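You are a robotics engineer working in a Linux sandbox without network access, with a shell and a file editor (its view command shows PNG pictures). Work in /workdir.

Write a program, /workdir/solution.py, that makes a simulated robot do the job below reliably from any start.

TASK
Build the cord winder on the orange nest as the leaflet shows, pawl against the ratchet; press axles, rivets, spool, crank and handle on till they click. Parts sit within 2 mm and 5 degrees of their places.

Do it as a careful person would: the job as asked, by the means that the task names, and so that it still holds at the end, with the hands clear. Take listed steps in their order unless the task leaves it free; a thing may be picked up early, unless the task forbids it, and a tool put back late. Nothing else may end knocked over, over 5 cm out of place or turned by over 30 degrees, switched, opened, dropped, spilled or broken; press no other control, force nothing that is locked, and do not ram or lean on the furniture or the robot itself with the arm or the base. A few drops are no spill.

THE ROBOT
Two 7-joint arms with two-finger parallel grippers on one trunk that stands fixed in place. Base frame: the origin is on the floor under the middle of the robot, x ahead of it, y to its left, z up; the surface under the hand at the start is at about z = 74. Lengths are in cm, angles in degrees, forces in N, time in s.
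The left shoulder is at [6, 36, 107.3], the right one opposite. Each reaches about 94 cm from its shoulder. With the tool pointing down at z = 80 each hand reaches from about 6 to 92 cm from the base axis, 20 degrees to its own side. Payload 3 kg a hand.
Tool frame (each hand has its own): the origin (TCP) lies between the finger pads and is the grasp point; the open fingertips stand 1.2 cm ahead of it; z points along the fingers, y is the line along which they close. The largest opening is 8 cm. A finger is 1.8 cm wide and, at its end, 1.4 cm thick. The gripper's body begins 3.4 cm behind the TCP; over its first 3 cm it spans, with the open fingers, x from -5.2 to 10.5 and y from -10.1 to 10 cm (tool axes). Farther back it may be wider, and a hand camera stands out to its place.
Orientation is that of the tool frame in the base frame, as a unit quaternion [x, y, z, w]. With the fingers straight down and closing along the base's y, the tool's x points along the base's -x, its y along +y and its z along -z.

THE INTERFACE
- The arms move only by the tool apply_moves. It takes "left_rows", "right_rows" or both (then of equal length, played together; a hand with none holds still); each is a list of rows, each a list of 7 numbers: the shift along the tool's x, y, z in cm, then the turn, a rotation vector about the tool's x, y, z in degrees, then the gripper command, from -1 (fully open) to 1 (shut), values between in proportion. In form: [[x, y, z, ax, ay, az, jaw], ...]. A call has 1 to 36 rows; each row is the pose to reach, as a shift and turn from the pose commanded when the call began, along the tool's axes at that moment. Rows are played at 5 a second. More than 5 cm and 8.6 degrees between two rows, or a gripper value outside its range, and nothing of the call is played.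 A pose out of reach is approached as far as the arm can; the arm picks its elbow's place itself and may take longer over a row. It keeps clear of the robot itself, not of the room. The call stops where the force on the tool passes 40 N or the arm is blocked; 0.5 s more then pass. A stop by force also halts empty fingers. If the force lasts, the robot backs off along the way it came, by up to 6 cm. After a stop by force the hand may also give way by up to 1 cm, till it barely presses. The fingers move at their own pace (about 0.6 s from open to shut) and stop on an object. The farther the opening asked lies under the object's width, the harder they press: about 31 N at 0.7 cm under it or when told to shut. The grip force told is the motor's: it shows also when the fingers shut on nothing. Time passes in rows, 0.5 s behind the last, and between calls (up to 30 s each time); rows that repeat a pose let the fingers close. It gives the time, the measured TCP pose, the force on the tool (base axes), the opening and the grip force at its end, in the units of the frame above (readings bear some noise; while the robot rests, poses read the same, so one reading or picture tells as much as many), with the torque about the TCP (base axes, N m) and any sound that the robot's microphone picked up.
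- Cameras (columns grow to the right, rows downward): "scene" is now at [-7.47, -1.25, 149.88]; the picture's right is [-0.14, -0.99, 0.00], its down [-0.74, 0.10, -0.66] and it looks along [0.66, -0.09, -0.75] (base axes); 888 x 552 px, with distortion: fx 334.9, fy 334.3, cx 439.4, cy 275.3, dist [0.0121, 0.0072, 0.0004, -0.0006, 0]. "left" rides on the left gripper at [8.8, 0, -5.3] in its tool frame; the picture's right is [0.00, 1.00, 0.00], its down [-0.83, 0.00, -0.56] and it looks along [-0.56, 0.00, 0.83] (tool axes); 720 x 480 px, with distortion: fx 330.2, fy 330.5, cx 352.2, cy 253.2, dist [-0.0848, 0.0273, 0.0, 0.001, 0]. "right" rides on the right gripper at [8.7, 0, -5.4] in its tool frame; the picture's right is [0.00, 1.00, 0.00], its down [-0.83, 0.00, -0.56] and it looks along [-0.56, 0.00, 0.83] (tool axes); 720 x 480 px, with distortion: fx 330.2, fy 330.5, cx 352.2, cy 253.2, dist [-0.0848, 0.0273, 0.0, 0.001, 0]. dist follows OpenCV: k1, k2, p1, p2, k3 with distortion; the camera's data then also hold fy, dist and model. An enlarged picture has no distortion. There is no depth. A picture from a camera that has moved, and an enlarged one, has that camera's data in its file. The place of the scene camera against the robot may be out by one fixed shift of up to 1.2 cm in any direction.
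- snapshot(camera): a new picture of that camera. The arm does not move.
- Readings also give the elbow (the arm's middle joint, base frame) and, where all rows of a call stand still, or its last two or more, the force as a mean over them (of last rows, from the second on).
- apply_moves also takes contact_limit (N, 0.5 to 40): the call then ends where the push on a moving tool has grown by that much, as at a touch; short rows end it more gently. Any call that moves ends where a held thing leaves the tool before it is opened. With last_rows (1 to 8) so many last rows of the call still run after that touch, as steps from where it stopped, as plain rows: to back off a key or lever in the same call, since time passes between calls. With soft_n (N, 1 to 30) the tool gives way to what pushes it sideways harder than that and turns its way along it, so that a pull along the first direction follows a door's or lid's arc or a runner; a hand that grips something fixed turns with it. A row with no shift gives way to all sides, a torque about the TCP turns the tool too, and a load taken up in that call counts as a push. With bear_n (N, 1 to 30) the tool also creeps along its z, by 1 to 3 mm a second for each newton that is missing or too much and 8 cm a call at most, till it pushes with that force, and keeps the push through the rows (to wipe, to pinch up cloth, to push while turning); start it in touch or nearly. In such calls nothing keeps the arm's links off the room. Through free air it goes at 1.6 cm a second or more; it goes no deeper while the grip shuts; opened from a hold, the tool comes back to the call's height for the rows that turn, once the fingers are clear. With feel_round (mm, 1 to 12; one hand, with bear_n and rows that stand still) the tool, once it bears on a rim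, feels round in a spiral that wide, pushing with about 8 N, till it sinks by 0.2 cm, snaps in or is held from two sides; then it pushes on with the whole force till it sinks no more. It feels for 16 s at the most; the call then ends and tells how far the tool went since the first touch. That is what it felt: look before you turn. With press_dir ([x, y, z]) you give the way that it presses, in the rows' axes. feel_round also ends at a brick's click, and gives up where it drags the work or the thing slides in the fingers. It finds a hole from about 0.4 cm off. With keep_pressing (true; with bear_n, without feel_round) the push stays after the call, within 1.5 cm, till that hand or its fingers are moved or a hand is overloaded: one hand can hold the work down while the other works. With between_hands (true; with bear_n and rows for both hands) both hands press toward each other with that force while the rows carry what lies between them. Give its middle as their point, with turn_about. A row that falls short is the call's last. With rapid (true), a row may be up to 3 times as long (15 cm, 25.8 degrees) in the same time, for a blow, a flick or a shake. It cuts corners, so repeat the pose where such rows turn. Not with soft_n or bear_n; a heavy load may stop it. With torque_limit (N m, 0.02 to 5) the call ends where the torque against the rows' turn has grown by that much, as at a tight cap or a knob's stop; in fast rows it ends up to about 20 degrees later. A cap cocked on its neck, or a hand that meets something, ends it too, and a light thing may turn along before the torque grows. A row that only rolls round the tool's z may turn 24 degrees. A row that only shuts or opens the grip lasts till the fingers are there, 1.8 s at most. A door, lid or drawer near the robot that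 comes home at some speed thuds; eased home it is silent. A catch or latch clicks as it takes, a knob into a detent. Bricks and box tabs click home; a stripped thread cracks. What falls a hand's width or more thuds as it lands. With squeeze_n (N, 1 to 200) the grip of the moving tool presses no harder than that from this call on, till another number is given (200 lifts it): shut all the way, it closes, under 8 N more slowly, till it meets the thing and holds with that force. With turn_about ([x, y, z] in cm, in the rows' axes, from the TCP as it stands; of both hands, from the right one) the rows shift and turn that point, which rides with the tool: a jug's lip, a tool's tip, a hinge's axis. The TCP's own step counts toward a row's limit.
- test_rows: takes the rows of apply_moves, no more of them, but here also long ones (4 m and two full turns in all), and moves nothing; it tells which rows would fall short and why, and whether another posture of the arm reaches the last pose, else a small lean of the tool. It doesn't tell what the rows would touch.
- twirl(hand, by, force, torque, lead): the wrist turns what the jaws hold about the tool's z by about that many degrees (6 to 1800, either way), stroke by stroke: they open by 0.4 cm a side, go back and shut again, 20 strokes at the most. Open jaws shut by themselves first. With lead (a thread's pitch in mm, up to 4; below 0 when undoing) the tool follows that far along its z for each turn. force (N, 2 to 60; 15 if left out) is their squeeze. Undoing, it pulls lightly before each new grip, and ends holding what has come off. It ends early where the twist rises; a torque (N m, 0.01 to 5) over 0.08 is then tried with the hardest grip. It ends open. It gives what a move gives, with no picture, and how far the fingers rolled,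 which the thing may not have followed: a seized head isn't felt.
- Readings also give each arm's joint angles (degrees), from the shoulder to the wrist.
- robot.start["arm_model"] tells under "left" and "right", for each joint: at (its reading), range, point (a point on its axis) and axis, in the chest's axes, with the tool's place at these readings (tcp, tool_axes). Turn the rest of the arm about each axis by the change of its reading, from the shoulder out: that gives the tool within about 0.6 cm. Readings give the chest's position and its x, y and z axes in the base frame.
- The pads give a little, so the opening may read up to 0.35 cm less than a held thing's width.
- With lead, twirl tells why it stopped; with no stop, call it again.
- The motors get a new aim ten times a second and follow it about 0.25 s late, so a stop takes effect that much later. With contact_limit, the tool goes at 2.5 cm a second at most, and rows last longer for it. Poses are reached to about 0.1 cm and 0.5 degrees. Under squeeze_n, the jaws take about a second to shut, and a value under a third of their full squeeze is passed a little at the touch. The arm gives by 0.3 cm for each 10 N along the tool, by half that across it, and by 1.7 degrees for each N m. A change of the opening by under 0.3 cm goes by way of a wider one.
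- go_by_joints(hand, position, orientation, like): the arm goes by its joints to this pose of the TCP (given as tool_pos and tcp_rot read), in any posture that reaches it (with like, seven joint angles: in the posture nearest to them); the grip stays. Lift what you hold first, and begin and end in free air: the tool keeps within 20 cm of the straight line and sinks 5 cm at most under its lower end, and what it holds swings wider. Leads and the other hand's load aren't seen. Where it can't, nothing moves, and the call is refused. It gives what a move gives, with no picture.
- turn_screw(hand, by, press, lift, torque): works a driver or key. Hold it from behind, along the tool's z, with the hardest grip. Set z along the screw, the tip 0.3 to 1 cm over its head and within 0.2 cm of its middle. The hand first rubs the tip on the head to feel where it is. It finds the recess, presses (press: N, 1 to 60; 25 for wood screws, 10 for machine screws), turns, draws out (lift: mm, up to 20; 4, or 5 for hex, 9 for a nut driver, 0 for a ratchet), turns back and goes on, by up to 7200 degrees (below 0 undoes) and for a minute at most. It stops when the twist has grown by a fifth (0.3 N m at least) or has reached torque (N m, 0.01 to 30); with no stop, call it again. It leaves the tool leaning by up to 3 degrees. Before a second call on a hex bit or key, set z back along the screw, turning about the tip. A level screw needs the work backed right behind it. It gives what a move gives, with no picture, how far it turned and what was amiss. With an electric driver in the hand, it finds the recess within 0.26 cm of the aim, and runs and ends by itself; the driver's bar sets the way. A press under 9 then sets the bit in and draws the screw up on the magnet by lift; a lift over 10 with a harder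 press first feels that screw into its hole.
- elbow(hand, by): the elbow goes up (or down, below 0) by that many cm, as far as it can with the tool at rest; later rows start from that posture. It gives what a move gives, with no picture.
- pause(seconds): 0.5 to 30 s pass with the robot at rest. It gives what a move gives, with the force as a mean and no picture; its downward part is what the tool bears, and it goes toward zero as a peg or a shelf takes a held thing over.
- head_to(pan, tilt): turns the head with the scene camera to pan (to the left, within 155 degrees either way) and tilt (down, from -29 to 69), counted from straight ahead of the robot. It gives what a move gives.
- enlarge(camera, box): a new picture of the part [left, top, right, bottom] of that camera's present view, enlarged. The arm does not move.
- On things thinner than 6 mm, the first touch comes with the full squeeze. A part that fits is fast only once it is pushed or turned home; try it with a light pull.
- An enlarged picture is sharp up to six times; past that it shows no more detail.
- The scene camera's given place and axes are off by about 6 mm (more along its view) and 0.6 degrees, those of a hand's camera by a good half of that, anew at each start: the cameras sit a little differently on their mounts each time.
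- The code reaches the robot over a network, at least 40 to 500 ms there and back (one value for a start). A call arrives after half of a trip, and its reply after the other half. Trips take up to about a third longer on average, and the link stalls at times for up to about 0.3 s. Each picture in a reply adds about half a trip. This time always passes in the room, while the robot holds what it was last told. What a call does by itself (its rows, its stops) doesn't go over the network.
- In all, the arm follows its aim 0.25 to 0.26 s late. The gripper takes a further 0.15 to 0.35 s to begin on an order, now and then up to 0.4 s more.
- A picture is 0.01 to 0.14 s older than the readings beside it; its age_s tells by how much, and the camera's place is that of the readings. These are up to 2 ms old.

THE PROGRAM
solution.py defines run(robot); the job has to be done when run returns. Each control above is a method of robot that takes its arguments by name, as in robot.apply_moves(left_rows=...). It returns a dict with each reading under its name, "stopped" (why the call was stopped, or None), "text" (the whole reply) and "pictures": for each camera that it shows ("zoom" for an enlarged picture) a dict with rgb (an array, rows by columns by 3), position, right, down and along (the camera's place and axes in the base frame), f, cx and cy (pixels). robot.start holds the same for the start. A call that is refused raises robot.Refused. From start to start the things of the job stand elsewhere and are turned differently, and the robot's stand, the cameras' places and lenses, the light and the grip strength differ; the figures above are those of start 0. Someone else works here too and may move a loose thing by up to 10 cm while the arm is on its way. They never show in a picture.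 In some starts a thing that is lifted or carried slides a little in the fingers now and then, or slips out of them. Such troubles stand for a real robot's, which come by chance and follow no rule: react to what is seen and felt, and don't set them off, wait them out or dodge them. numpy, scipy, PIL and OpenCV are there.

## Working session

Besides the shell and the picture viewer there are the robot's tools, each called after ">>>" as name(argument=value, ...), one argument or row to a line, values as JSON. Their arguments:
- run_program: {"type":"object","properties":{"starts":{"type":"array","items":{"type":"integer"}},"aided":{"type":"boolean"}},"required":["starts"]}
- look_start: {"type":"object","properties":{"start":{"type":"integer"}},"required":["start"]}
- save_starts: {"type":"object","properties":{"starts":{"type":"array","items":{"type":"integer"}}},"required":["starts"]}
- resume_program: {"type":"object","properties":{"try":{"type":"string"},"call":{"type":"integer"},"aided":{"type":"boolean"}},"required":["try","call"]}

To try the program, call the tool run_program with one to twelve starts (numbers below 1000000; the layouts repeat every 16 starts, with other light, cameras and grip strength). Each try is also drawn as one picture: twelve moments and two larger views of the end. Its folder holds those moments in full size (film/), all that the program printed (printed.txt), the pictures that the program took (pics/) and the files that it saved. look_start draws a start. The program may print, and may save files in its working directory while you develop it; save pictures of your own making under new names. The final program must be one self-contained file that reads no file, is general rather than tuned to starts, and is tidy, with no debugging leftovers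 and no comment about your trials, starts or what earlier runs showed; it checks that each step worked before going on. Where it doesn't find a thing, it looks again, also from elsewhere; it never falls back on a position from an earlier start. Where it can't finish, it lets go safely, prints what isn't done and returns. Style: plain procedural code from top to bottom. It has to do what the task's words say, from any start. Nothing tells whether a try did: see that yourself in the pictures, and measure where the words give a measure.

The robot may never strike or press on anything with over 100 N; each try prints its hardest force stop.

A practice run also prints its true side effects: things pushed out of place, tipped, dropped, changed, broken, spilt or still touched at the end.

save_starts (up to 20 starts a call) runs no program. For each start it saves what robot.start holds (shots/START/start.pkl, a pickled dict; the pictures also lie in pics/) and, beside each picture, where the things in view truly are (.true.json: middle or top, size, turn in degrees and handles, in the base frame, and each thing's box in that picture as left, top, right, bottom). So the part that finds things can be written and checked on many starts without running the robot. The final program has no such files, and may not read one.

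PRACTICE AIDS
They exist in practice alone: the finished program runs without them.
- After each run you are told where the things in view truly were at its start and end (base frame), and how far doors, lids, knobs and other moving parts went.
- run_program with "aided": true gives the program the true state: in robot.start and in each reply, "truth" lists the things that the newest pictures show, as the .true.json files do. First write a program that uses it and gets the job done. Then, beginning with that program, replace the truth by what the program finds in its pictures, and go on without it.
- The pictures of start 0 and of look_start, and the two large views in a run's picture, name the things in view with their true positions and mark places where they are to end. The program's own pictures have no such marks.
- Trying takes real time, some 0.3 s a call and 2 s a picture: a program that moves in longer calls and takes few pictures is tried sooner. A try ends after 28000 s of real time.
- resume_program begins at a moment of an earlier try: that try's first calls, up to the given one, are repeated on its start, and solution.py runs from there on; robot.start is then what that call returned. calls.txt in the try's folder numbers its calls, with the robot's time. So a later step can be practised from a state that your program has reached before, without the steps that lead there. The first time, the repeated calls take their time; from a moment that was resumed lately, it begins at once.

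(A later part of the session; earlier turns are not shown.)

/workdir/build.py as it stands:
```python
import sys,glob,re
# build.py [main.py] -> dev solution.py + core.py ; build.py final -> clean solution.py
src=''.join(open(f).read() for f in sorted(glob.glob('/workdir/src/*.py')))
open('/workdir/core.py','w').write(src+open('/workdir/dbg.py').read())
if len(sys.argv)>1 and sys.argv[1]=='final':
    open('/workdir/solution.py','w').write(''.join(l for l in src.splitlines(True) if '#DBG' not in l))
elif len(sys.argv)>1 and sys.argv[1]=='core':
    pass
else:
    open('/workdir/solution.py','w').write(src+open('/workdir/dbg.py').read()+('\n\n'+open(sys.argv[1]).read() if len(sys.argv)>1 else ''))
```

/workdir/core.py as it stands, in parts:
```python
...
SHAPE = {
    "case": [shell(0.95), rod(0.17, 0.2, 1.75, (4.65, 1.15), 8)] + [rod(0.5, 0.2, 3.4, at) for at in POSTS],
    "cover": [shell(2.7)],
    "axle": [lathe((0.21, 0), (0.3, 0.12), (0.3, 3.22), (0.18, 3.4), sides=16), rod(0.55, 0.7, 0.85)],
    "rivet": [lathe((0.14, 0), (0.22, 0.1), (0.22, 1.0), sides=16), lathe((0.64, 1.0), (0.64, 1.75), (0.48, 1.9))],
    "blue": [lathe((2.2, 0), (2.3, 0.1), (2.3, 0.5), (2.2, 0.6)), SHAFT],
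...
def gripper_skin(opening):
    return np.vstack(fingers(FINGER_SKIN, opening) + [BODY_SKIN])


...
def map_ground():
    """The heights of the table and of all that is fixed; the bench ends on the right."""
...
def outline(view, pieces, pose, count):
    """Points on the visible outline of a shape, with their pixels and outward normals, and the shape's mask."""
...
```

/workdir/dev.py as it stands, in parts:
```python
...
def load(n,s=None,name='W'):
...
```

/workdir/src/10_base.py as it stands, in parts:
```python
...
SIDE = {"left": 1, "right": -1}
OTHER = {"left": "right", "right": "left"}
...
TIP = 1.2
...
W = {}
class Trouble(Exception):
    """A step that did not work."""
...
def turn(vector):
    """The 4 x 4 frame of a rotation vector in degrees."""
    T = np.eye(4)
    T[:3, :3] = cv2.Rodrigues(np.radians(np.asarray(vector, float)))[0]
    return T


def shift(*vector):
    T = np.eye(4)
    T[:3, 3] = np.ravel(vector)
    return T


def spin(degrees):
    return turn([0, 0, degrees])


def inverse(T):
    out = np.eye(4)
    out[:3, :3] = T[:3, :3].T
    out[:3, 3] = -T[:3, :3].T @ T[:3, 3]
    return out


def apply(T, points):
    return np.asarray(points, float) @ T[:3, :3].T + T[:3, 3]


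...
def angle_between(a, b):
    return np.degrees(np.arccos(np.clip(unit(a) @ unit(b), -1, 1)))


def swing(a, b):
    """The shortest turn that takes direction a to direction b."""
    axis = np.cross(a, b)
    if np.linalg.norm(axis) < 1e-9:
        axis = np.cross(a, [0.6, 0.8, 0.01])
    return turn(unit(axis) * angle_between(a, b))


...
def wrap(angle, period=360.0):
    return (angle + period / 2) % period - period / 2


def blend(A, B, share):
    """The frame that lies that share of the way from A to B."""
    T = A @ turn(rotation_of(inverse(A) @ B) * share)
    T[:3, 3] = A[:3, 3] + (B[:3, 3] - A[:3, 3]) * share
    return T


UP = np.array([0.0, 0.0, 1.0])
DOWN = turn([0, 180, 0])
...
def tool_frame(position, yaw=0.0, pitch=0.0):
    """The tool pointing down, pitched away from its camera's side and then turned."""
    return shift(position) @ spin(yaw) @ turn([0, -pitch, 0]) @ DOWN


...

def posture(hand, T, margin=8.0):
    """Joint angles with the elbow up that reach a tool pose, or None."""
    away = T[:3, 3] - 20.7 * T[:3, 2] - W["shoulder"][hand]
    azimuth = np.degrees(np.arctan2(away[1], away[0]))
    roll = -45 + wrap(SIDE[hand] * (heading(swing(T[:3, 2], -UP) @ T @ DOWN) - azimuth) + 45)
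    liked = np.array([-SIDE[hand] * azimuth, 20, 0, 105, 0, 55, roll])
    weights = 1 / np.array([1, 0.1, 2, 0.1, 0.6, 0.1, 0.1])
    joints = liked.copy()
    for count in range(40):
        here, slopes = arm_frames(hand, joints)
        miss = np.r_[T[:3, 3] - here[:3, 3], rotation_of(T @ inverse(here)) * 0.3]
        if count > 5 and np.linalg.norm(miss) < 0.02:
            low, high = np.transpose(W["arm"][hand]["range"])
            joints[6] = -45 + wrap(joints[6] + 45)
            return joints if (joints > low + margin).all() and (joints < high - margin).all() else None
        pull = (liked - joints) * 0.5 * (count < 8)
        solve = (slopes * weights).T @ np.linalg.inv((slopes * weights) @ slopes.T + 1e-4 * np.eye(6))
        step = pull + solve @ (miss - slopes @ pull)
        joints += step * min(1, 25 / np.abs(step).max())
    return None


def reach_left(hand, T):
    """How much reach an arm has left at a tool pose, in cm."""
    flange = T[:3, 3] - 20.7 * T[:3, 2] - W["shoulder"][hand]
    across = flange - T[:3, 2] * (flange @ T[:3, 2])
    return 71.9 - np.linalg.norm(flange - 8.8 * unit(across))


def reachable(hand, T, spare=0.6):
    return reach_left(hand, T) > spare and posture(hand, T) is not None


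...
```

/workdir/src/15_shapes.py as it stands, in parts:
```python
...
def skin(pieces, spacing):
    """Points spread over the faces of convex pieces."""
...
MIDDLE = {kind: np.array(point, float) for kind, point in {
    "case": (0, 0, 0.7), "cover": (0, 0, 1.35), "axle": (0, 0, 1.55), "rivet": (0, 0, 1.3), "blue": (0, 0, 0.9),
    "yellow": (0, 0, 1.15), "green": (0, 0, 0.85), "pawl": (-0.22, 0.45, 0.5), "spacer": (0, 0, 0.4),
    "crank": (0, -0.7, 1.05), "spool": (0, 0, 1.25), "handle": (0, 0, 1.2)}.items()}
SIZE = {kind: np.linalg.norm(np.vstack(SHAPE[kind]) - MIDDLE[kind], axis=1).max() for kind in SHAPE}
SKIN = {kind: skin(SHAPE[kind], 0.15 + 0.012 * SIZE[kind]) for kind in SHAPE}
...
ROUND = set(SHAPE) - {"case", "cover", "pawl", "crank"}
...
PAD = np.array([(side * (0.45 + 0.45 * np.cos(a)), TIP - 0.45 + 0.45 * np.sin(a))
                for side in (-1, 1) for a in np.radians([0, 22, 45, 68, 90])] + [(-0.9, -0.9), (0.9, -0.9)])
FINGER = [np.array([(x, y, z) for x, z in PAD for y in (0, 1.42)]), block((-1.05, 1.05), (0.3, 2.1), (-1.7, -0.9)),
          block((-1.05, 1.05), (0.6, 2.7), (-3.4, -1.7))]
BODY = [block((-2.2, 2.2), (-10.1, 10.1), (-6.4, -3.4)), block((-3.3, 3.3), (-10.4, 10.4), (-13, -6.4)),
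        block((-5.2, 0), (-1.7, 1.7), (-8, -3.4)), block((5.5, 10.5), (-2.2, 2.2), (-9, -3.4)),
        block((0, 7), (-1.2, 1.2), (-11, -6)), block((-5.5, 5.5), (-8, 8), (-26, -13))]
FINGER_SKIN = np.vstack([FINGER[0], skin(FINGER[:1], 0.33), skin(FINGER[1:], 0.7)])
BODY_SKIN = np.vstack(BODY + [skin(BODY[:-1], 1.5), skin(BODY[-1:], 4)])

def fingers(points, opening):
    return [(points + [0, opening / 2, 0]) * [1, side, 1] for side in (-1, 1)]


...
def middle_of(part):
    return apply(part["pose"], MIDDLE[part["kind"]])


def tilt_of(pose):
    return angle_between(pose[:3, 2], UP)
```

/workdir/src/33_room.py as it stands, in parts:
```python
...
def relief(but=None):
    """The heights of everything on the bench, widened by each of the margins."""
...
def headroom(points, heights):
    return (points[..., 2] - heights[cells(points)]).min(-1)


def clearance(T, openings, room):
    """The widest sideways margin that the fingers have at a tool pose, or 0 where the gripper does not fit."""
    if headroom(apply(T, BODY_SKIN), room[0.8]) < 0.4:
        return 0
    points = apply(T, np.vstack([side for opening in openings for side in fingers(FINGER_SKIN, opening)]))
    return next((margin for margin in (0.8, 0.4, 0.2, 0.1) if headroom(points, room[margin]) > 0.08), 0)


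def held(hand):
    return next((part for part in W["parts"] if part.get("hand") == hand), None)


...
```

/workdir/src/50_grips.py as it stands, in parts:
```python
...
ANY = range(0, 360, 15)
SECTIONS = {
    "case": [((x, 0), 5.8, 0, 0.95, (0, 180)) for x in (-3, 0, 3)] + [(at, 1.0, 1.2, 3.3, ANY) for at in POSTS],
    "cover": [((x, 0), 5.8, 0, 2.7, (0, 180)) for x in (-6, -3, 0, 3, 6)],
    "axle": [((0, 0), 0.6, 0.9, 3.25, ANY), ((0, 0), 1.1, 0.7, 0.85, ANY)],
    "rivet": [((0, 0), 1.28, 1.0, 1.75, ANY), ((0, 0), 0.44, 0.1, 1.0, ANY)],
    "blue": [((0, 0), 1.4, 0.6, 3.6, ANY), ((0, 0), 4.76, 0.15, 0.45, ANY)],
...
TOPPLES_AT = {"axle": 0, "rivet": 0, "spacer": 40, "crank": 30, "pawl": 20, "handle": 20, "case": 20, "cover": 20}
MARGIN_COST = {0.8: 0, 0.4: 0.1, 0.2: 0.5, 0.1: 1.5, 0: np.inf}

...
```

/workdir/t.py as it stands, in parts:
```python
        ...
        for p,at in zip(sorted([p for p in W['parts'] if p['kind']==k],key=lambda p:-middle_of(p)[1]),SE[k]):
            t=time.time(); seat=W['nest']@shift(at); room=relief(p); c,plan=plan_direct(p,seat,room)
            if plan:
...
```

```bash
cd /workdir && python3 - <<'E'
from dev import *
W.update(pickle.load(open('pics/M0.pkl','rb'))); print(W['arm']['left']['range'],W['arm']['right']['range'])
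p='src/10_base.py'; s=open(p).read()
s=s.replace('''    return np.asarray(points, float) @ T[:3, :3].T + T[:3, 3]
''','''    """Points moved by a frame, or by each of a stack of frames."""
    return np.asarray(points, float) @ T[..., :3, :3].swapaxes(-1, -2) + (T[:, None, :3, 3] if T.ndim > 2 else T[:3, 3])
''')
a=s.index("def posture"); b=s.index("    weights = 1 / np")
s=s[:a]+'''def bearings(hand, T):
    """The direction of the wrist from the shoulder and about the wrist's roll, for tool poses."""
    away, R = T[..., :3, 3] - 20.7 * T[..., :3, 2] - W["shoulder"][hand], T @ DOWN
    azimuth = np.degrees(np.arctan2(away[..., 1], away[..., 0]))
    twist = np.degrees(np.arctan2(R[..., 1, 0] - R[..., 0, 1], R[..., 0, 0] + R[..., 1, 1]))
    return azimuth, -45 + wrap(SIDE[hand] * (twist - azimuth) + 45)


def posture(hand, T, margin=8.0):
    """Joint angles with the elbow up that reach a tool pose, or None."""
    azimuth, roll = bearings(hand, T)
    liked = np.array([-SIDE[hand] * azimuth, 20, 0, 105, 0, 55, roll])
'''+s[b:]
a=s.index("def reach_left"); b=s.index("def reachable")
s=s[:a]+'''def reach_left(hand, T):
    """How much reach an arm has left at tool poses, in cm."""
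    flange = T[..., :3, 3] - 20.7 * T[..., :3, 2] - W["shoulder"][hand]
    along = (flange * T[..., :3, 2]).sum(-1)
    return 71.9 - np.hypot(along, np.sqrt((flange ** 2).sum(-1) - along ** 2) - 8.8)


'''+s[b:]
open(p,'w').write(s)
p='src/15_shapes.py'; s=open(p).read()
a=s.index("FINGER_SKIN ="); b=s.index("def fingers")
s=s[:a]+'''FINGER_SKIN = np.vstack([[(x, y, z) for x, z in np.vstack([PAD, [(x, z) for x in (-0.9, 0.9) for z in (-0.35, 0.2)],
                                                           [(-0.15, TIP), (0.15, TIP)]]) for y in np.linspace(0, 1.42, 6)],
                         skin(FINGER[1:], 1.1)])
BODY_SKIN = np.vstack(BODY + [skin(BODY[:-1], 2.2), skin(BODY[-1:], 5)])


'''+s[b:]
open(p,'w').write(s)
p='src/33_room.py'; s=open(p).read()
a=s.index("def clearance"); b=s.index("def held")
s=s[:a]+s[b:]
open(p,'w').write(s)
p='src/50_grips.py'; s=open(p).read()
s=s[:s.index("MARGIN_COST")]+'''

def spins(angles):
    return np.array([spin(angle) for angle in angles])


def inside_pad(x, z):
    """How far points lie within the outline of a pad."""
    return 0.45 - np.hypot(np.maximum(abs(x) - 0.45, 0), np.maximum(abs(z - 0.15) - 0.6, 0))


def grips_of(kind):
    """The ways to hold a part; "G" holds poses of the tool in the frame of the part, one for each yaw."""
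    grips = []
    for at, width, low, high, yaws in SECTIONS[kind]:
        axis, round_it = np.outer(np.linspace(low, high, 20), UP), shift(*at, 0) @ spins(yaws)
        for lean in range(-180, 180, 15) if SIZE[kind] < 5 else range(-45, 46, 15):
            for depth in (0.75,) if lean % 180 == 0 else (0.3, 0.75, 0.95):
                for height in np.arange(low - 0.9, high + 0.9, 0.1 if lean % 90 == 0 else 0.2):
                    G = tool_frame([0, 0, height], 0, lean) @ shift(0, 0, -depth)
                    x, _, z = apply(inverse(G), axis).T
                    length = np.clip(inside_pad(x, z) / 0.4, 0, 1).mean() * (high - low)
                    if length > min(0.25, 0.8 * (high - low)):
                        cost = 0.5 / min(length, 1.4) + 0.15 * np.hypot(*(at - MIDDLE[kind][:2])) + 0.05 * abs(z.mean() - 0.3)
                        grips.append({"G": round_it @ G, "width": width, "cost": min(cost, 2 + cost / 9), "firm": length > 0.3})
    return grips


def fits_hand(kind, grip):
    """For each yaw of a grip, whether only the pads touch the part."""
    if "fits" not in grip:
        frames = np.linalg.inv(grip["G"][:1] if kind in ROUND else grip["G"])
        x, y, z = apply(frames, SKIN[kind][::1 + len(SKIN[kind]) // 2500]).transpose(2, 0, 1)
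        beyond = abs(y) - grip["width"] / 2
        pads = (inside_pad(x, np.maximum(z, 0)) > -0.13) & (beyond > 0.04 + 0.26 * (z < -1)) & (beyond < 3)
        grip["fits"] = np.broadcast_to(~pads.any(1) & (z.min(1) > -3.1), len(grip["G"]))
    return grip["fits"]


def lean_cost(T):
    """The cost of tool poses for leaning; no hand comes in flatter than 50 degrees."""
    return np.where(T[..., 2, 2] < -0.64, (np.degrees(np.arccos(np.clip(-T[..., 2, 2], -1, 1))) / 40) ** 2, np.inf)


def arm_cost(hand, T):
    """The cost of tool poses for a long reach and for a wrist wound far round."""
    spare, roll = np.minimum(reach_left(hand, T), reach_left(hand, shift(0, 0, 5) @ T)), abs(bearings(hand, T)[1] + 45)
    possible = (spare > 0.8) & (roll < 152) & ((T[..., 1, 3] - W["nest"][1, 3]) * SIDE[hand] > -20)
    return np.where(possible, 0.8 / np.maximum(spare, 0.1) + 0.3 * (roll / 150) ** 4, np.inf)


def room_cost(T, openings, room):
    """The cost of a stack of tool poses for leaving the gripper little room."""
    cost = np.full(len(T), np.inf)
    own = np.vstack([side for opening in openings for side in fingers(FINGER_SKIN, opening)])
    left = np.flatnonzero(headroom(apply(T, BODY_SKIN), room[0.8]) > 0.4)
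    left = left[headroom(apply(T[left] @ shift(0, 0, -1.5), own), room[0.1]) > 0.1]
    points = apply(T[left], own)
    for margin, price in ((0.1, 1.5), (0.2, 0.6), (0.4, 0.15), (0.8, 0)):
        over = headroom(points, room[margin])
        cost[left] = np.where(over > 0.08, np.minimum(cost[left], price + np.maximum(0.2 - over, 0) * 3), cost[left])
    return cost


def pick_costs(part, grip, room):
    """For each hand the cost of taking a part up at each yaw of a grip, and the openings on the way in."""
    T = part["pose"] @ grip["G"]
    arms = {hand: arm_cost(hand, T) + lean_cost(T) for hand in SIDE}
    cost, openings = np.full(len(T), np.inf), np.full(len(T), min(grip["width"] + 1.4, 8))
    left = np.flatnonzero((np.minimum(*arms.values()) < np.inf) & (abs(T[:, 2, 1]) < 0.6))
    if len(left):
        cost[left] = room_cost(T[left], (grip["width"], openings[0]), room)
        left = left[cost[left] > 0.4]
        narrow = room_cost(T[left], (grip["width"], grip["width"] + 0.6), room) + 0.4
        openings[left[narrow < cost[left]]] = grip["width"] + 0.6
        cost[left] = np.minimum(cost[left], narrow)
    if cost.min() < np.inf:
        cost[~fits_hand(part["kind"], grip)] = np.inf
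    return {hand: grip["cost"] + cost + arms[hand] for hand in SIDE}, openings


def seat_costs(T, width, room):
    """For each hand the cost of a stack of tool poses in which a part is to be seated."""
    cost = room_cost(T, (width, width + 0.7), room) + 1.5 * lean_cost(T)
    return {hand: cost + arm_cost(hand, T) for hand in SIDE}


def best_over_turns(kind, costs):
    """The costs for the yaws of a grip, where the part may be turned on its seat."""
    if kind == "yellow":
        return np.minimum(costs, np.roll(costs, len(costs) // 2))
    return np.full(len(costs), costs.min()) if kind in ROUND else costs


def promising(part, further):
    """The grips of a part with the least that each can cost, the cheapest first."""
    ranked = [(grip["cost"] + lean_cost(part["pose"] @ grip["G"]).min() + further(grip), grip) for grip in grips_of(part["kind"])]
    return sorted([entry for entry in ranked if entry[0] < np.inf], key=lambda entry: entry[0])


def plan_direct(part, seat, room):
    """The best way to take a part straight to its seat, or None."""
    best = {"cost": 4.5}
    for least, grip in promising(part, lambda grip: 1.5 * lean_cost(grip["G"][0]) if grip["firm"] else np.inf):
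        if least >= best["cost"]:
            break
        picks, openings = pick_costs(part, grip, room)
        if min(costs.min() for costs in picks.values()) < best["cost"]:
            for hand, costs in seat_costs(seat @ grip["G"], grip["width"], room).items():
                costs = picks[hand] + best_over_turns(part["kind"], costs)
                k = costs.argmin()
                if costs[k] < best["cost"] and posture(hand, part["pose"] @ grip["G"][k]) is not None:
                    best = {"cost": costs[k], "hand": hand, "G": grip["G"][k], "width": grip["width"], "opening": openings[k]}
    return best if "hand" in best else None
'''
open(p,'w').write(s)
E
sed -i '/^import heapq$/,+1d' src/10_base.py; python3 build.py core
python3 - <<'E'
s=open('/workdir/t.py').read()
a=s.index("            t=time.time(); seat")
s=s[:a]+'''            t=time.time(); seat=W['nest']@shift(at); room=relief(p); plan=plan_direct(p,seat,room)
            if plan:
                h=plan['hand']; T=p['pose']@plan['G']
                print(s,k,h,'%.2f'%plan['cost'],'w',plan['width'],round(plan['opening'],2),'tip %.2f'%apply(plan['G'],[0,0,1.2])[2],'lean %.0f %.0f'%(angle_between(T[:3,2],-UP),angle_between(plan['G'][:3,2],-UP)),'j7 %.0f'%(posture(h,T)[6]),'%.1fs'%(time.time()-t),flush=True)
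            else: print(s,k,'NONE',middle_of(p).round(),round(tilt_of(p['pose'])),'%.1fs'%(time.time()-t),flush=True)
            p['pose']=seat
'''
open('/workdir/t.py','w').write(s)
E
timeout 200 python3 t.py 0 4
```

```text
[[-164.0, 164.0], [-99.0, 99.0], [-164.0, 164.0], [6.0, 174.0], [-164.0, 164.0], [-33.0, 179.0], [-209.0, 119.0]] [[-164.0, 164.0], [-99.0, 99.0], [-164.0, 164.0], [6.0, 174.0], [-164.0, 164.0], [-33.0, 179.0], [-209.0, 119.0]]
0 case left 1.58 w 1.0 2.4 tip 1.35 lean 0 0 j7 -29 1.6s
0 axle left 0.47 w 0.6 2.0 tip 1.15 lean 0 0 j7 -39 0.9s
0 axle left 0.52 w 0.6 2.0 tip 1.15 lean 0 0 j7 -17 0.7s
0 axle right 0.45 w 0.6 2.0 tip 1.15 lean 0 0 j7 -77 0.7s
0 axle right 0.49 w 0.6 2.0 tip 1.75 lean 0 0 j7 -40 0.7s
0 blue right 0.87 w 1.4 2.8 tip 2.75 lean 0 0 j7 -49 1.7s
0 yellow right 1.14 w 1.4 2.8 tip 2.56 lean 11 15 j7 -85 1.4s
0 pawl left 2.08 w 1.3 2.7 tip 0.65 lean 0 0 j7 -126 1.2s
0 green right 1.10 w 4.18 5.58 tip 0.30 lean 0 0 j7 7 0.7s
0 spacer left 2.14 w 1.2 2.6 tip 0.25 lean 0 0 j7 10 1.0s
0 spacer right 2.12 w 1.2 2.6 tip 0.25 lean 0 0 j7 -51 1.2s
0 cover right 1.13 w 5.8 7.2 tip 0.45 lean 0 0 j7 86 0.8s
0 rivet left 2.82 w 1.28 2.68 tip 1.27 lean 15 15 j7 77 1.4s
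0 rivet left 1.51 w 1.28 2.68 tip 1.15 lean 0 0 j7 -39 1.6s
0 rivet left 1.53 w 1.28 2.68 tip 1.15 lean 0 0 j7 -42 1.8s
0 rivet NONE [ 57. -14.  75.] 179 0.7s
0 crank NONE [66.  1. 75.] 90 1.1s
0 spool right 0.47 w 4.4 5.8 tip 0.35 lean 0 0 j7 -34 0.7s
0 handle right 1.16 w 1.8 3.2 tip 1.45 lean 0 0 j7 -50 0.9s
4 case NONE [87.  6. 75.] 0 3.1s
4 axle left 0.98 w 0.6 2.0 tip 1.56 lean 15 15 j7 24 1.4s
4 axle NONE [67. 25. 74.] 96 0.6s
4 axle left 1.11 w 0.6 2.0 tip 1.57 lean 15 15 j7 -3 1.1s
4 axle right 1.18 w 0.6 2.0 tip 1.76 lean 15 15 j7 -5 1.0s
4 blue right 1.07 w 1.4 2.8 tip 2.75 lean 16 0 j7 -45 1.7s
4 yellow right 1.15 w 1.4 2.8 tip 2.37 lean 16 15 j7 26 1.3s
4 pawl NONE [71. 26. 75.] 0 1.0s
4 green right 1.19 w 4.18 5.58 tip 0.40 lean 0 0 j7 -76 0.8s
4 spacer left 2.36 w 1.2 2.6 tip 0.25 lean 0 0 j7 -18 1.6s
4 spacer left 2.99 w 1.2 2.6 tip 0.25 lean 0 0 j7 -72 2.0s
4 cover NONE [ 86. -18.  75.] 0 1.1s
4 rivet NONE [83. 22. 75.] 173 0.6s
4 rivet left 1.63 w 1.28 2.68 tip 1.15 lean 0 0 j7 -48 2.1s
4 rivet right 1.54 w 1.28 2.68 tip 1.15 lean 0 0 j7 -41 2.7s
4 rivet right 1.53 w 1.28 2.68 tip 1.15 lean 0 0 j7 -47 2.4s
4 crank right 1.36 w 0.56 1.96 tip 1.75 lean 0 0 j7 -126 1.9s
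4 spool right 0.89 w 4.4 5.8 tip 0.46 lean 15 15 j7 1 1.6s
4 handle right 0.61 w 1.8 3.2 tip 0.35 lean 0 0 j7 -44 0.7s
```

```bash
cd /workdir && python3 - <<'E'
p='src/50_grips.py'; s=open(p).read()
a=s.index("def grips_of"); b=s.index("def fits_hand")
s=s[:a]+'''def grips_of(kind):
    """The ways to hold a part; "G" holds poses of the tool in the frame of the part, one for each yaw."""
    grips = []
    for at, width, low, high, yaws in SECTIONS[kind]:
        axis, round_it = np.outer(np.linspace(low, high, 20), UP), shift(*at, 0) @ spins(yaws)
        main = np.hypot(*at) < 1 or kind in ("case", "cover") and width > 5
        for lean in range(-180, 180, 15) if SIZE[kind] < 5 else range(-45, 46, 15):
            for depth in (0.75,) if lean % 180 == 0 else (0.3, 0.75, 0.95):
                for height in np.arange(low - 0.9, high + 0.9, 0.1 if lean % 90 == 0 else 0.2):
                    G = tool_frame([0, 0, height], 0, lean) @ shift(0, 0, -depth)
                    x, _, z = apply(inverse(G), axis).T
                    length = np.clip(inside_pad(x, z) / 0.4, 0, 1).mean() * (high - low)
                    if length > min(0.25, 0.8 * (high - low)):
                        cost = 0.5 / min(length, 1.4) + 0.1 * np.hypot(*at) + 0.05 * abs(z.mean() - 0.3) + 0.2 * abs(x.mean())
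                        grips.append({"G": round_it @ G, "width": width, "cost": min(cost, 1.8 + cost / 9),
                                      "firm": main and length > 0.3})
    if kind == "cover":
        grips += [dict(grip, G=grip["G"] @ turn([roll, 0, 0]), width=6.2, cost=grip["cost"] + abs(roll) / 8, firm=False, askew=True)
                  for grip in grips[::2] for roll in (-14, -8, 8, 14) if grip["G"][0, 2, 3] < 2.9]
    return grips


'''+s[b:]
s=s.replace('''    if cost.min() < np.inf:
        cost[~fits''','''    if cost.min() < np.inf and "askew" not in grip:
        cost[~fits''')
s=s.replace('''                    best = {"cost": costs[k], "hand": hand, "G": grip["G"][k], "width": grip["width"], "opening": openings[k]}
''','''                    best = dict(grip, cost=costs[k], hand=hand, G=grip["G"][k], opening=openings[k])
''')
s+='''

def free_spot(size, room):
    """The middle of a bare stretch of table that both hands reach."""
    bare = np.uint8(room[0.1][::3, ::3] < W["table"] + 0.05)
    space = cv2.distanceTransform(bare, cv2.DIST_L2, 3) * 0.3
    x, y = 20 + 0.3 * np.arange(bare.shape[0])[:, None], 0.3 * np.arange(bare.shape[1]) - 75
    nest = W["nest"][:3, 3]
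    worth = np.minimum(space - size, 4.5) - 0.08 * np.hypot(x - nest[0] + 13, y - nest[1] / 2) - 9 * (x - size < nest[0] - 26)
    row, column = np.unravel_index(worth.argmax(), worth.shape)
    return np.array([x[row, 0], y[column], W["table"]])


def release_pose(kind, G, width):
    """The cost and the tool pose over the table's origin for letting a part go so that it ends upright, if it can."""
    if kind == "spacer" and G[2, 2] > 0:
        G = turn([180, 0, 0]) @ G
    lean, best = angle_between(G[:3, 2], -UP), (np.inf, G)
    own = np.vstack(fingers(FINGER_SKIN, width + 1))
    for tilt in np.arange(0, lean + 9, 10):
        pose = blend(np.eye(4), swing(G[:3, 2], -UP), tilt / max(lean, 10))
        lowest = apply(pose, np.vstack(SHAPE[kind]))[:, 2].min()
        floor = min(lowest, apply(pose @ G, own)[:, 2].min() - 0.12, apply(pose @ G, BODY_SKIN)[:, 2].min() - 0.5)
        upright = tilt <= TOPPLES_AT.get(kind, 10) and lowest - floor < (0.01 if kind in ("axle", "rivet") else 0.4)
        cost = lean_cost(pose @ G) + min(tilt, 45) / 40 + 4 * (lowest - floor) + 6 * (not upright)
        best = min(best, (cost, shift(-apply(pose, MIDDLE[kind]) * [1, 1, 0] - floor * UP) @ pose @ G), key=lambda entry: entry[0])
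    return best


def release_costs(kind, G, width, room, spot):
    """The tool poses for letting a part go at a spot, and their costs for each hand."""
    cost, T = release_pose(kind, G, width)
    T = shift(spot) @ spins(ANY) @ T
    fits = headroom(apply(T @ inverse(G), SKIN[kind][::9]), room[0.4]) > -0.05
    cost = np.where(fits, cost + room_cost(T, (width + 1,), room), np.inf)
    return T, {hand: cost + arm_cost(hand, T) for hand in SIDE}


def plan_shifting(part, room, bound):
    """The best way to take a part up and to set it down in a free place, or None."""
    kind, best = part["kind"], {"cost": bound}
    spot = free_spot(SIZE[kind], room)
    for least, grip in promising(part, lambda grip: 0):
        if least >= best["cost"]:
            break
        if least + release_pose(kind, grip["G"][0], grip["width"])[0] < best["cost"]:
            picks, openings = pick_costs(part, grip, room)
            for hand, costs in picks.items():
                k = costs.argmin()
                if costs[k] < best["cost"]:
                    cost = costs[k] + release_costs(kind, grip["G"][k], grip["width"], room, spot)[1][hand].min()
                    if cost < best["cost"] and posture(hand, part["pose"] @ grip["G"][k]) is not None:
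                        best = dict(grip, cost=cost, hand=hand, G=grip["G"][k], opening=openings[k])
    return best if "hand" in best else None


# ---------------------------------------------------------------- from one hand to the other

def side_view_of_gripper():
    """A map of the distance from the gripper in the tool's x-z plane, in cells of 0.5 mm, and its outline."""
    solid = np.zeros((1200, 1200), np.uint8)
    for piece, margin in zip(FINGER + BODY, [0, 0, 0.1] + [0.2] * len(BODY)):
        grown = piece + margin * np.sign(piece - piece.mean(0))
        cv2.fillConvexPoly(solid, cv2.convexHull(np.int32(np.round(grown[:, [0, 2]] * 20 + 600))), 1)
    edge = (cv2.findContours(solid, cv2.RETR_LIST, cv2.CHAIN_APPROX_NONE)[0][0][:, 0] - 600) / 20
    edge = np.vstack([edge[edge[:, 1] > -1][::3], edge[edge[:, 1] <= -1][::14]])
    return cv2.distanceTransform(1 - solid, cv2.DIST_L2, 5) / 20, np.insert(edge, 1, 0, axis=1)


def taking_grips(kind, seat, room):
    """For each hand, the grips in which it could use a part that it is given: costs, tool poses and widths."""
    rows = {hand: [] for hand in SIDE}
    for grip in grips_of(kind):
        if grip["firm"] and grip["G"][0, 2, 2] < -0.85 and grip["cost"] < 1.6 and fits_hand(kind, grip).any():
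            standing = release_pose(kind, grip["G"][0], grip["width"])[0] + 2.5
            for hand, costs in seat_costs(seat @ grip["G"], grip["width"], room).items():
                costs = grip["cost"] + np.minimum(best_over_turns(kind, costs), standing)
                rows[hand] += [(cost, G, grip["width"]) for cost, G, fits in zip(costs, grip["G"], fits_hand(kind, grip)) if fits]
    return {hand: [np.array(column) for column in zip(*rows[hand])] for hand in SIDE}


def second_grip(G, takers, side_view):
    """The cost, tool pose and width of the best grip that leaves room for a gripper at G, with parallel fingers."""
    (costs, poses, widths), (distance, edge) = takers, side_view
    left = np.flatnonzero(abs(poses[:, :3, 1] @ G[:3, 1]) > 0.988)
    gaps = np.full(len(left), np.inf)
    for own, other in ((0, 0), (0, 3), (3, 0)):
        points = apply(shift(0, 0, own) @ inverse(G) @ poses[left] @ shift(0, 0, -other), edge)
        index = np.clip(np.int32(points * 20 + 600.5), 0, 1199)
        gaps = np.minimum(gaps, distance[index[..., 2], index[..., 0]].min(1))
    costs = np.where(gaps > 0.2, costs[left] + 0.3 / np.clip(gaps, 0.1, 0.8), np.inf)
    return (costs.min(), poses[left[costs.argmin()]], widths[left[costs.argmin()]]) if len(left) else (np.inf, G, 0)


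def plan_handover(part, seat, room):
    """The best way to take a part up so that the other hand can take it over, or None."""
    takers, side_view, best = taking_grips(part["kind"], seat, room), side_view_of_gripper(), {"cost": 10}
    floor = min(takers[hand][0].min() for hand in SIDE) + 0.37
    for least, grip in promising(part, lambda grip: floor):
        if least >= best["cost"]:
            break
        picks, openings = pick_costs(part, grip, room)
        for hand, costs in picks.items():
            k = costs.argmin()
            if costs[k] + floor < best["cost"]:
                cost = costs[k] + second_grip(grip["G"][k], takers[OTHER[hand]], side_view)[0]
                if cost < best["cost"] and posture(hand, part["pose"] @ grip["G"][k]) is not None:
                    best = dict(grip, cost=cost, hand=hand, G=grip["G"][k], opening=openings[k], handover=True)
    return best if "hand" in best else None


def meeting_pose(hand, own, other, spot):
    """The pose of a part in which two hands can hold it in the given grips, each from its own side."""
    apart, best = swing(other[:3, 2] - own[:3, 2], [0, SIDE[hand], 0]), (np.inf, None)
    for angle in range(0, 360, 15):
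        pose = turn([0, angle, 0]) @ apart
        tools = np.array([pose @ own, pose @ other])
        if tools[:, 2, 2].max() < 0.2 and tools[:, 0, 2].min() > -0.2:
            lowest = apply(tools, gripper_skin(4))[..., 2].min()
            pose = shift(max(spot[0], 48), np.clip(spot[1], -8, 8), spot[2] + max(8 - lowest, 12)) @ pose
            joints = [posture(name, pose @ G @ shift(0, 0, -back), 14) for name, G in ((hand, own), (OTHER[hand], other))
                      for back in (0, 7)]
            if all(entry is not None for entry in joints):
                strain = sum(((entry[4] / 90) ** 2 + ((entry[6] + 45) / 120) ** 2) for entry in joints)
                best = min(best, (strain + pose[2, 3] / 5, pose), key=lambda entry: entry[0])
    if best[1] is None:
        raise Trouble("the hands cannot meet")
    return best[1]
'''
open(p,'w').write(s)
s=open('/workdir/t.py').read()
s=s.replace("plan=plan_direct(p,seat,room)\n","""plan=plan_direct(p,seat,room); how='direct'
            if not plan: plan=plan_shifting(p,room,6); how='SHIFT'
            if not plan:
                plan=plan_handover(p,seat,room); how='HANDOVER'
                if plan:
                    c,G2,w2=second_grip(plan['G'],taking_grips(k,seat,room)[OTHER[plan['hand']]],side_view_of_gripper()); mp=meeting_pose(plan['hand'],plan['G'],G2,free_spot(2,room))
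                    print('   second',round(c,2),w2,'lean %.0f'%angle_between(G2[:3,2],-UP),apply(G2,[0,0,1.2]),'meet',mp[:3,3],(mp@plan['G'])[:3,2],(mp@G2)[:3,2],np.int32(posture(plan['hand'],mp@plan['G'])),np.int32(posture(OTHER[plan['hand']],mp@G2)))
            if not plan: plan=plan_shifting(p,room,14); how='ASIS'
""").replace("            if plan:\n                h=plan['hand']; T","            if plan and how=='direct' and plan['cost']<3.2: pass\n            elif plan:\n                h=plan['hand']; T").replace("print(s,k,h,","print(s,k,how,h,")
open('/workdir/t.py','w').write(s)
E
python3 build.py core; (timeout 250 python3 t.py 0 3 > pics/e1.txt 2>&1 & timeout 250 python3 t.py 4 8 > pics/e2.txt 2>&1; wait); cat pics/e1.txt pics/e2.txt
```

```text
0 case SHIFT right 1.35 w 1.0 2.4 tip 1.35 lean 0 0 j7 -15 4.0s
   second 2.32 1.28 lean 0 [0.   0.   1.15] meet [48.    -1.8   90.957] [-0.092  0.991 -0.092] [-0.092 -0.991 -0.092] [ 14  23   4 133  99  78  67] [  16   23    4  132  100   77 -111]
0 rivet HANDOVER right 4.39 w 0.44 1.84 tip 0.64 lean 14 165 j7 -89 9.0s
0 crank ASIS right 9.46 w 0.56 1.96 tip 2.70 lean 7 90 j7 -140 21.3s
3 case SHIFT right 1.31 w 1.0 2.4 tip 1.35 lean 0 0 j7 -31 2.8s
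4 case SHIFT right 2.60 w 1.0 2.4 tip 1.71 lean 30 30 j7 -142 6.0s
4 axle NONE [67. 25. 74.] 96 14.4s
4 pawl SHIFT left 1.72 w 1.3 1.9 tip 0.25 lean 0 0 j7 -80 2.0s
4 cover SHIFT right 2.76 w 6.2 7.6 tip 1.56 lean 8 8 j7 -81 7.9s
   second 2.37 1.28 lean 0 [0.   0.   1.15] meet [56.    -4.2   86.943] [ 0.019 -0.991 -0.129] [ 0.019  0.991 -0.129] [ 16  36   7 116 106  68  16] [  6  32   6 123  97  74  15]
4 rivet HANDOVER left 3.85 w 0.44 1.84 tip 0.67 lean 9 165 j7 -25 8.7s
8 case SHIFT right 1.63 w 1.0 2.4 tip 1.43 lean 15 15 j7 -5 4.3s
8 axle ASIS right 8.02 w 0.6 2.0 tip 1.94 lean 2 75 j7 -68 12.3s
```

```bash
cd /workdir && python3 - <<'E'
from dev import *
W.update(pickle.load(open('pics/M0.pkl','rb'))); map_ground()
p=W['parts'][0]; room=relief(p); print(p['kind'],p['pose'][:3,3],W['table'])
for g in grips_of('case'):
    if g['width']>5 and g['G'][0,2,2]<-0.999 and abs(g['G'][0,0,3])<0.1:
        T=p['pose']@g['G']; print(round(g['cost'],2),g['firm'],g['G'][0,2,3]-1.2,fits_hand('case',g),room_cost(T,(5.8,7.2),room),pick_costs(p,g,room)[0],seat_costs(W['nest']@g['G'],5.8,room))
E
```

```text
case [75.512  9.618 74.069] 74.00447542334877
0.96 True -1.35 [False False] [inf inf] {'left': array([inf, inf]), 'right': array([inf, inf])} {'left': array([inf, inf]), 'right': array([inf, inf])}
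0.82 True -1.25 [False False] [inf inf] {'left': array([inf, inf]), 'right': array([inf, inf])} {'left': array([inf, inf]), 'right': array([inf, inf])}
0.72 True -1.15 [False False] [inf inf] {'left': array([inf, inf]), 'right': array([inf, inf])} {'left': array([inf, inf]), 'right': array([inf, inf])}
0.64 True -1.05 [False False] [inf inf] {'left': array([inf, inf]), 'right': array([inf, inf])} {'left': array([inf, inf]), 'right': array([inf, inf])}
0.59 True -0.9500000000000001 [False False] [inf inf] {'left': array([inf, inf]), 'right': array([inf, inf])} {'left': array([inf, inf]), 'right': array([inf, inf])}
0.56 True -0.8500000000000001 [ True  True] [inf inf] {'left': array([inf, inf]), 'right': array([inf, inf])} {'left': array([inf, inf]), 'right': array([inf, inf])}
0.54 True -0.7500000000000001 [ True  True] [inf inf] {'left': array([inf, inf]), 'right': array([inf, inf])} {'left': array([inf, inf]), 'right': array([inf, inf])}
0.54 True -0.6500000000000001 [ True  True] [inf inf] {'left': array([inf, inf]), 'right': array([inf, inf])} {'left': array([inf, inf]), 'right': array([inf, inf])}
0.53 True -0.5500000000000002 [ True  True] [inf inf] {'left': array([inf, inf]), 'right': array([inf, inf])} {'left': array([inf, inf]), 'right': array([inf, inf])}
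0.53 True -0.4500000000000002 [ True  True] [inf inf] {'left': array([inf, inf]), 'right': array([inf, inf])} {'left': array([inf, inf]), 'right': array([inf, inf])}
0.53 True -0.3500000000000002 [ True  True] [inf inf] {'left': array([inf, inf]), 'right': array([inf, inf])} {'left': array([inf, inf]), 'right': array([inf, inf])}
0.56 True -0.25000000000000033 [ True  True] [inf inf] {'left': array([inf, inf]), 'right': array([inf, inf])} {'left': array([inf, inf]), 'right': array([inf, inf])}
0.59 True -0.15000000000000013 [ True  True] [inf inf] {'left': array([inf, inf]), 'right': array([inf, inf])} {'left': array([inf, inf]), 'right': array([inf, inf])}
0.66 True -0.050000000000000044 [ True  True] [inf inf] {'left': array([inf, inf]), 'right': array([inf, inf])} {'left': array([inf, inf]), 'right': array([inf, inf])}
0.75 True 0.0499999999999996 [ True  True] [inf inf] {'left': array([inf, inf]), 'right': array([inf, inf])} {'left': array([inf, inf]), 'right': array([inf, inf])}
0.87 True 0.1499999999999997 [ True  True] [inf inf] {'left': array([inf, inf]), 'right': array([inf, inf])} {'left': array([inf, inf]), 'right': array([inf, inf])}
1.04 True 0.24999999999999978 [ True  True] [inf inf] {'left': array([inf, inf]), 'right': array([inf, inf])} {'left': array([inf, inf]), 'right': array([inf, inf])}
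1.28 True 0.34999999999999987 [ True  True] [inf inf] {'left': array([inf, inf]), 'right': array([inf, inf])} {'left': array([inf, inf]), 'right': array([inf, inf])}
1.66 True 0.4499999999999995 [ True  True] [inf inf] {'left': array([inf, inf]), 'right': array([inf, inf])} {'left': array([inf, inf]), 'right': array([inf, inf])}
```

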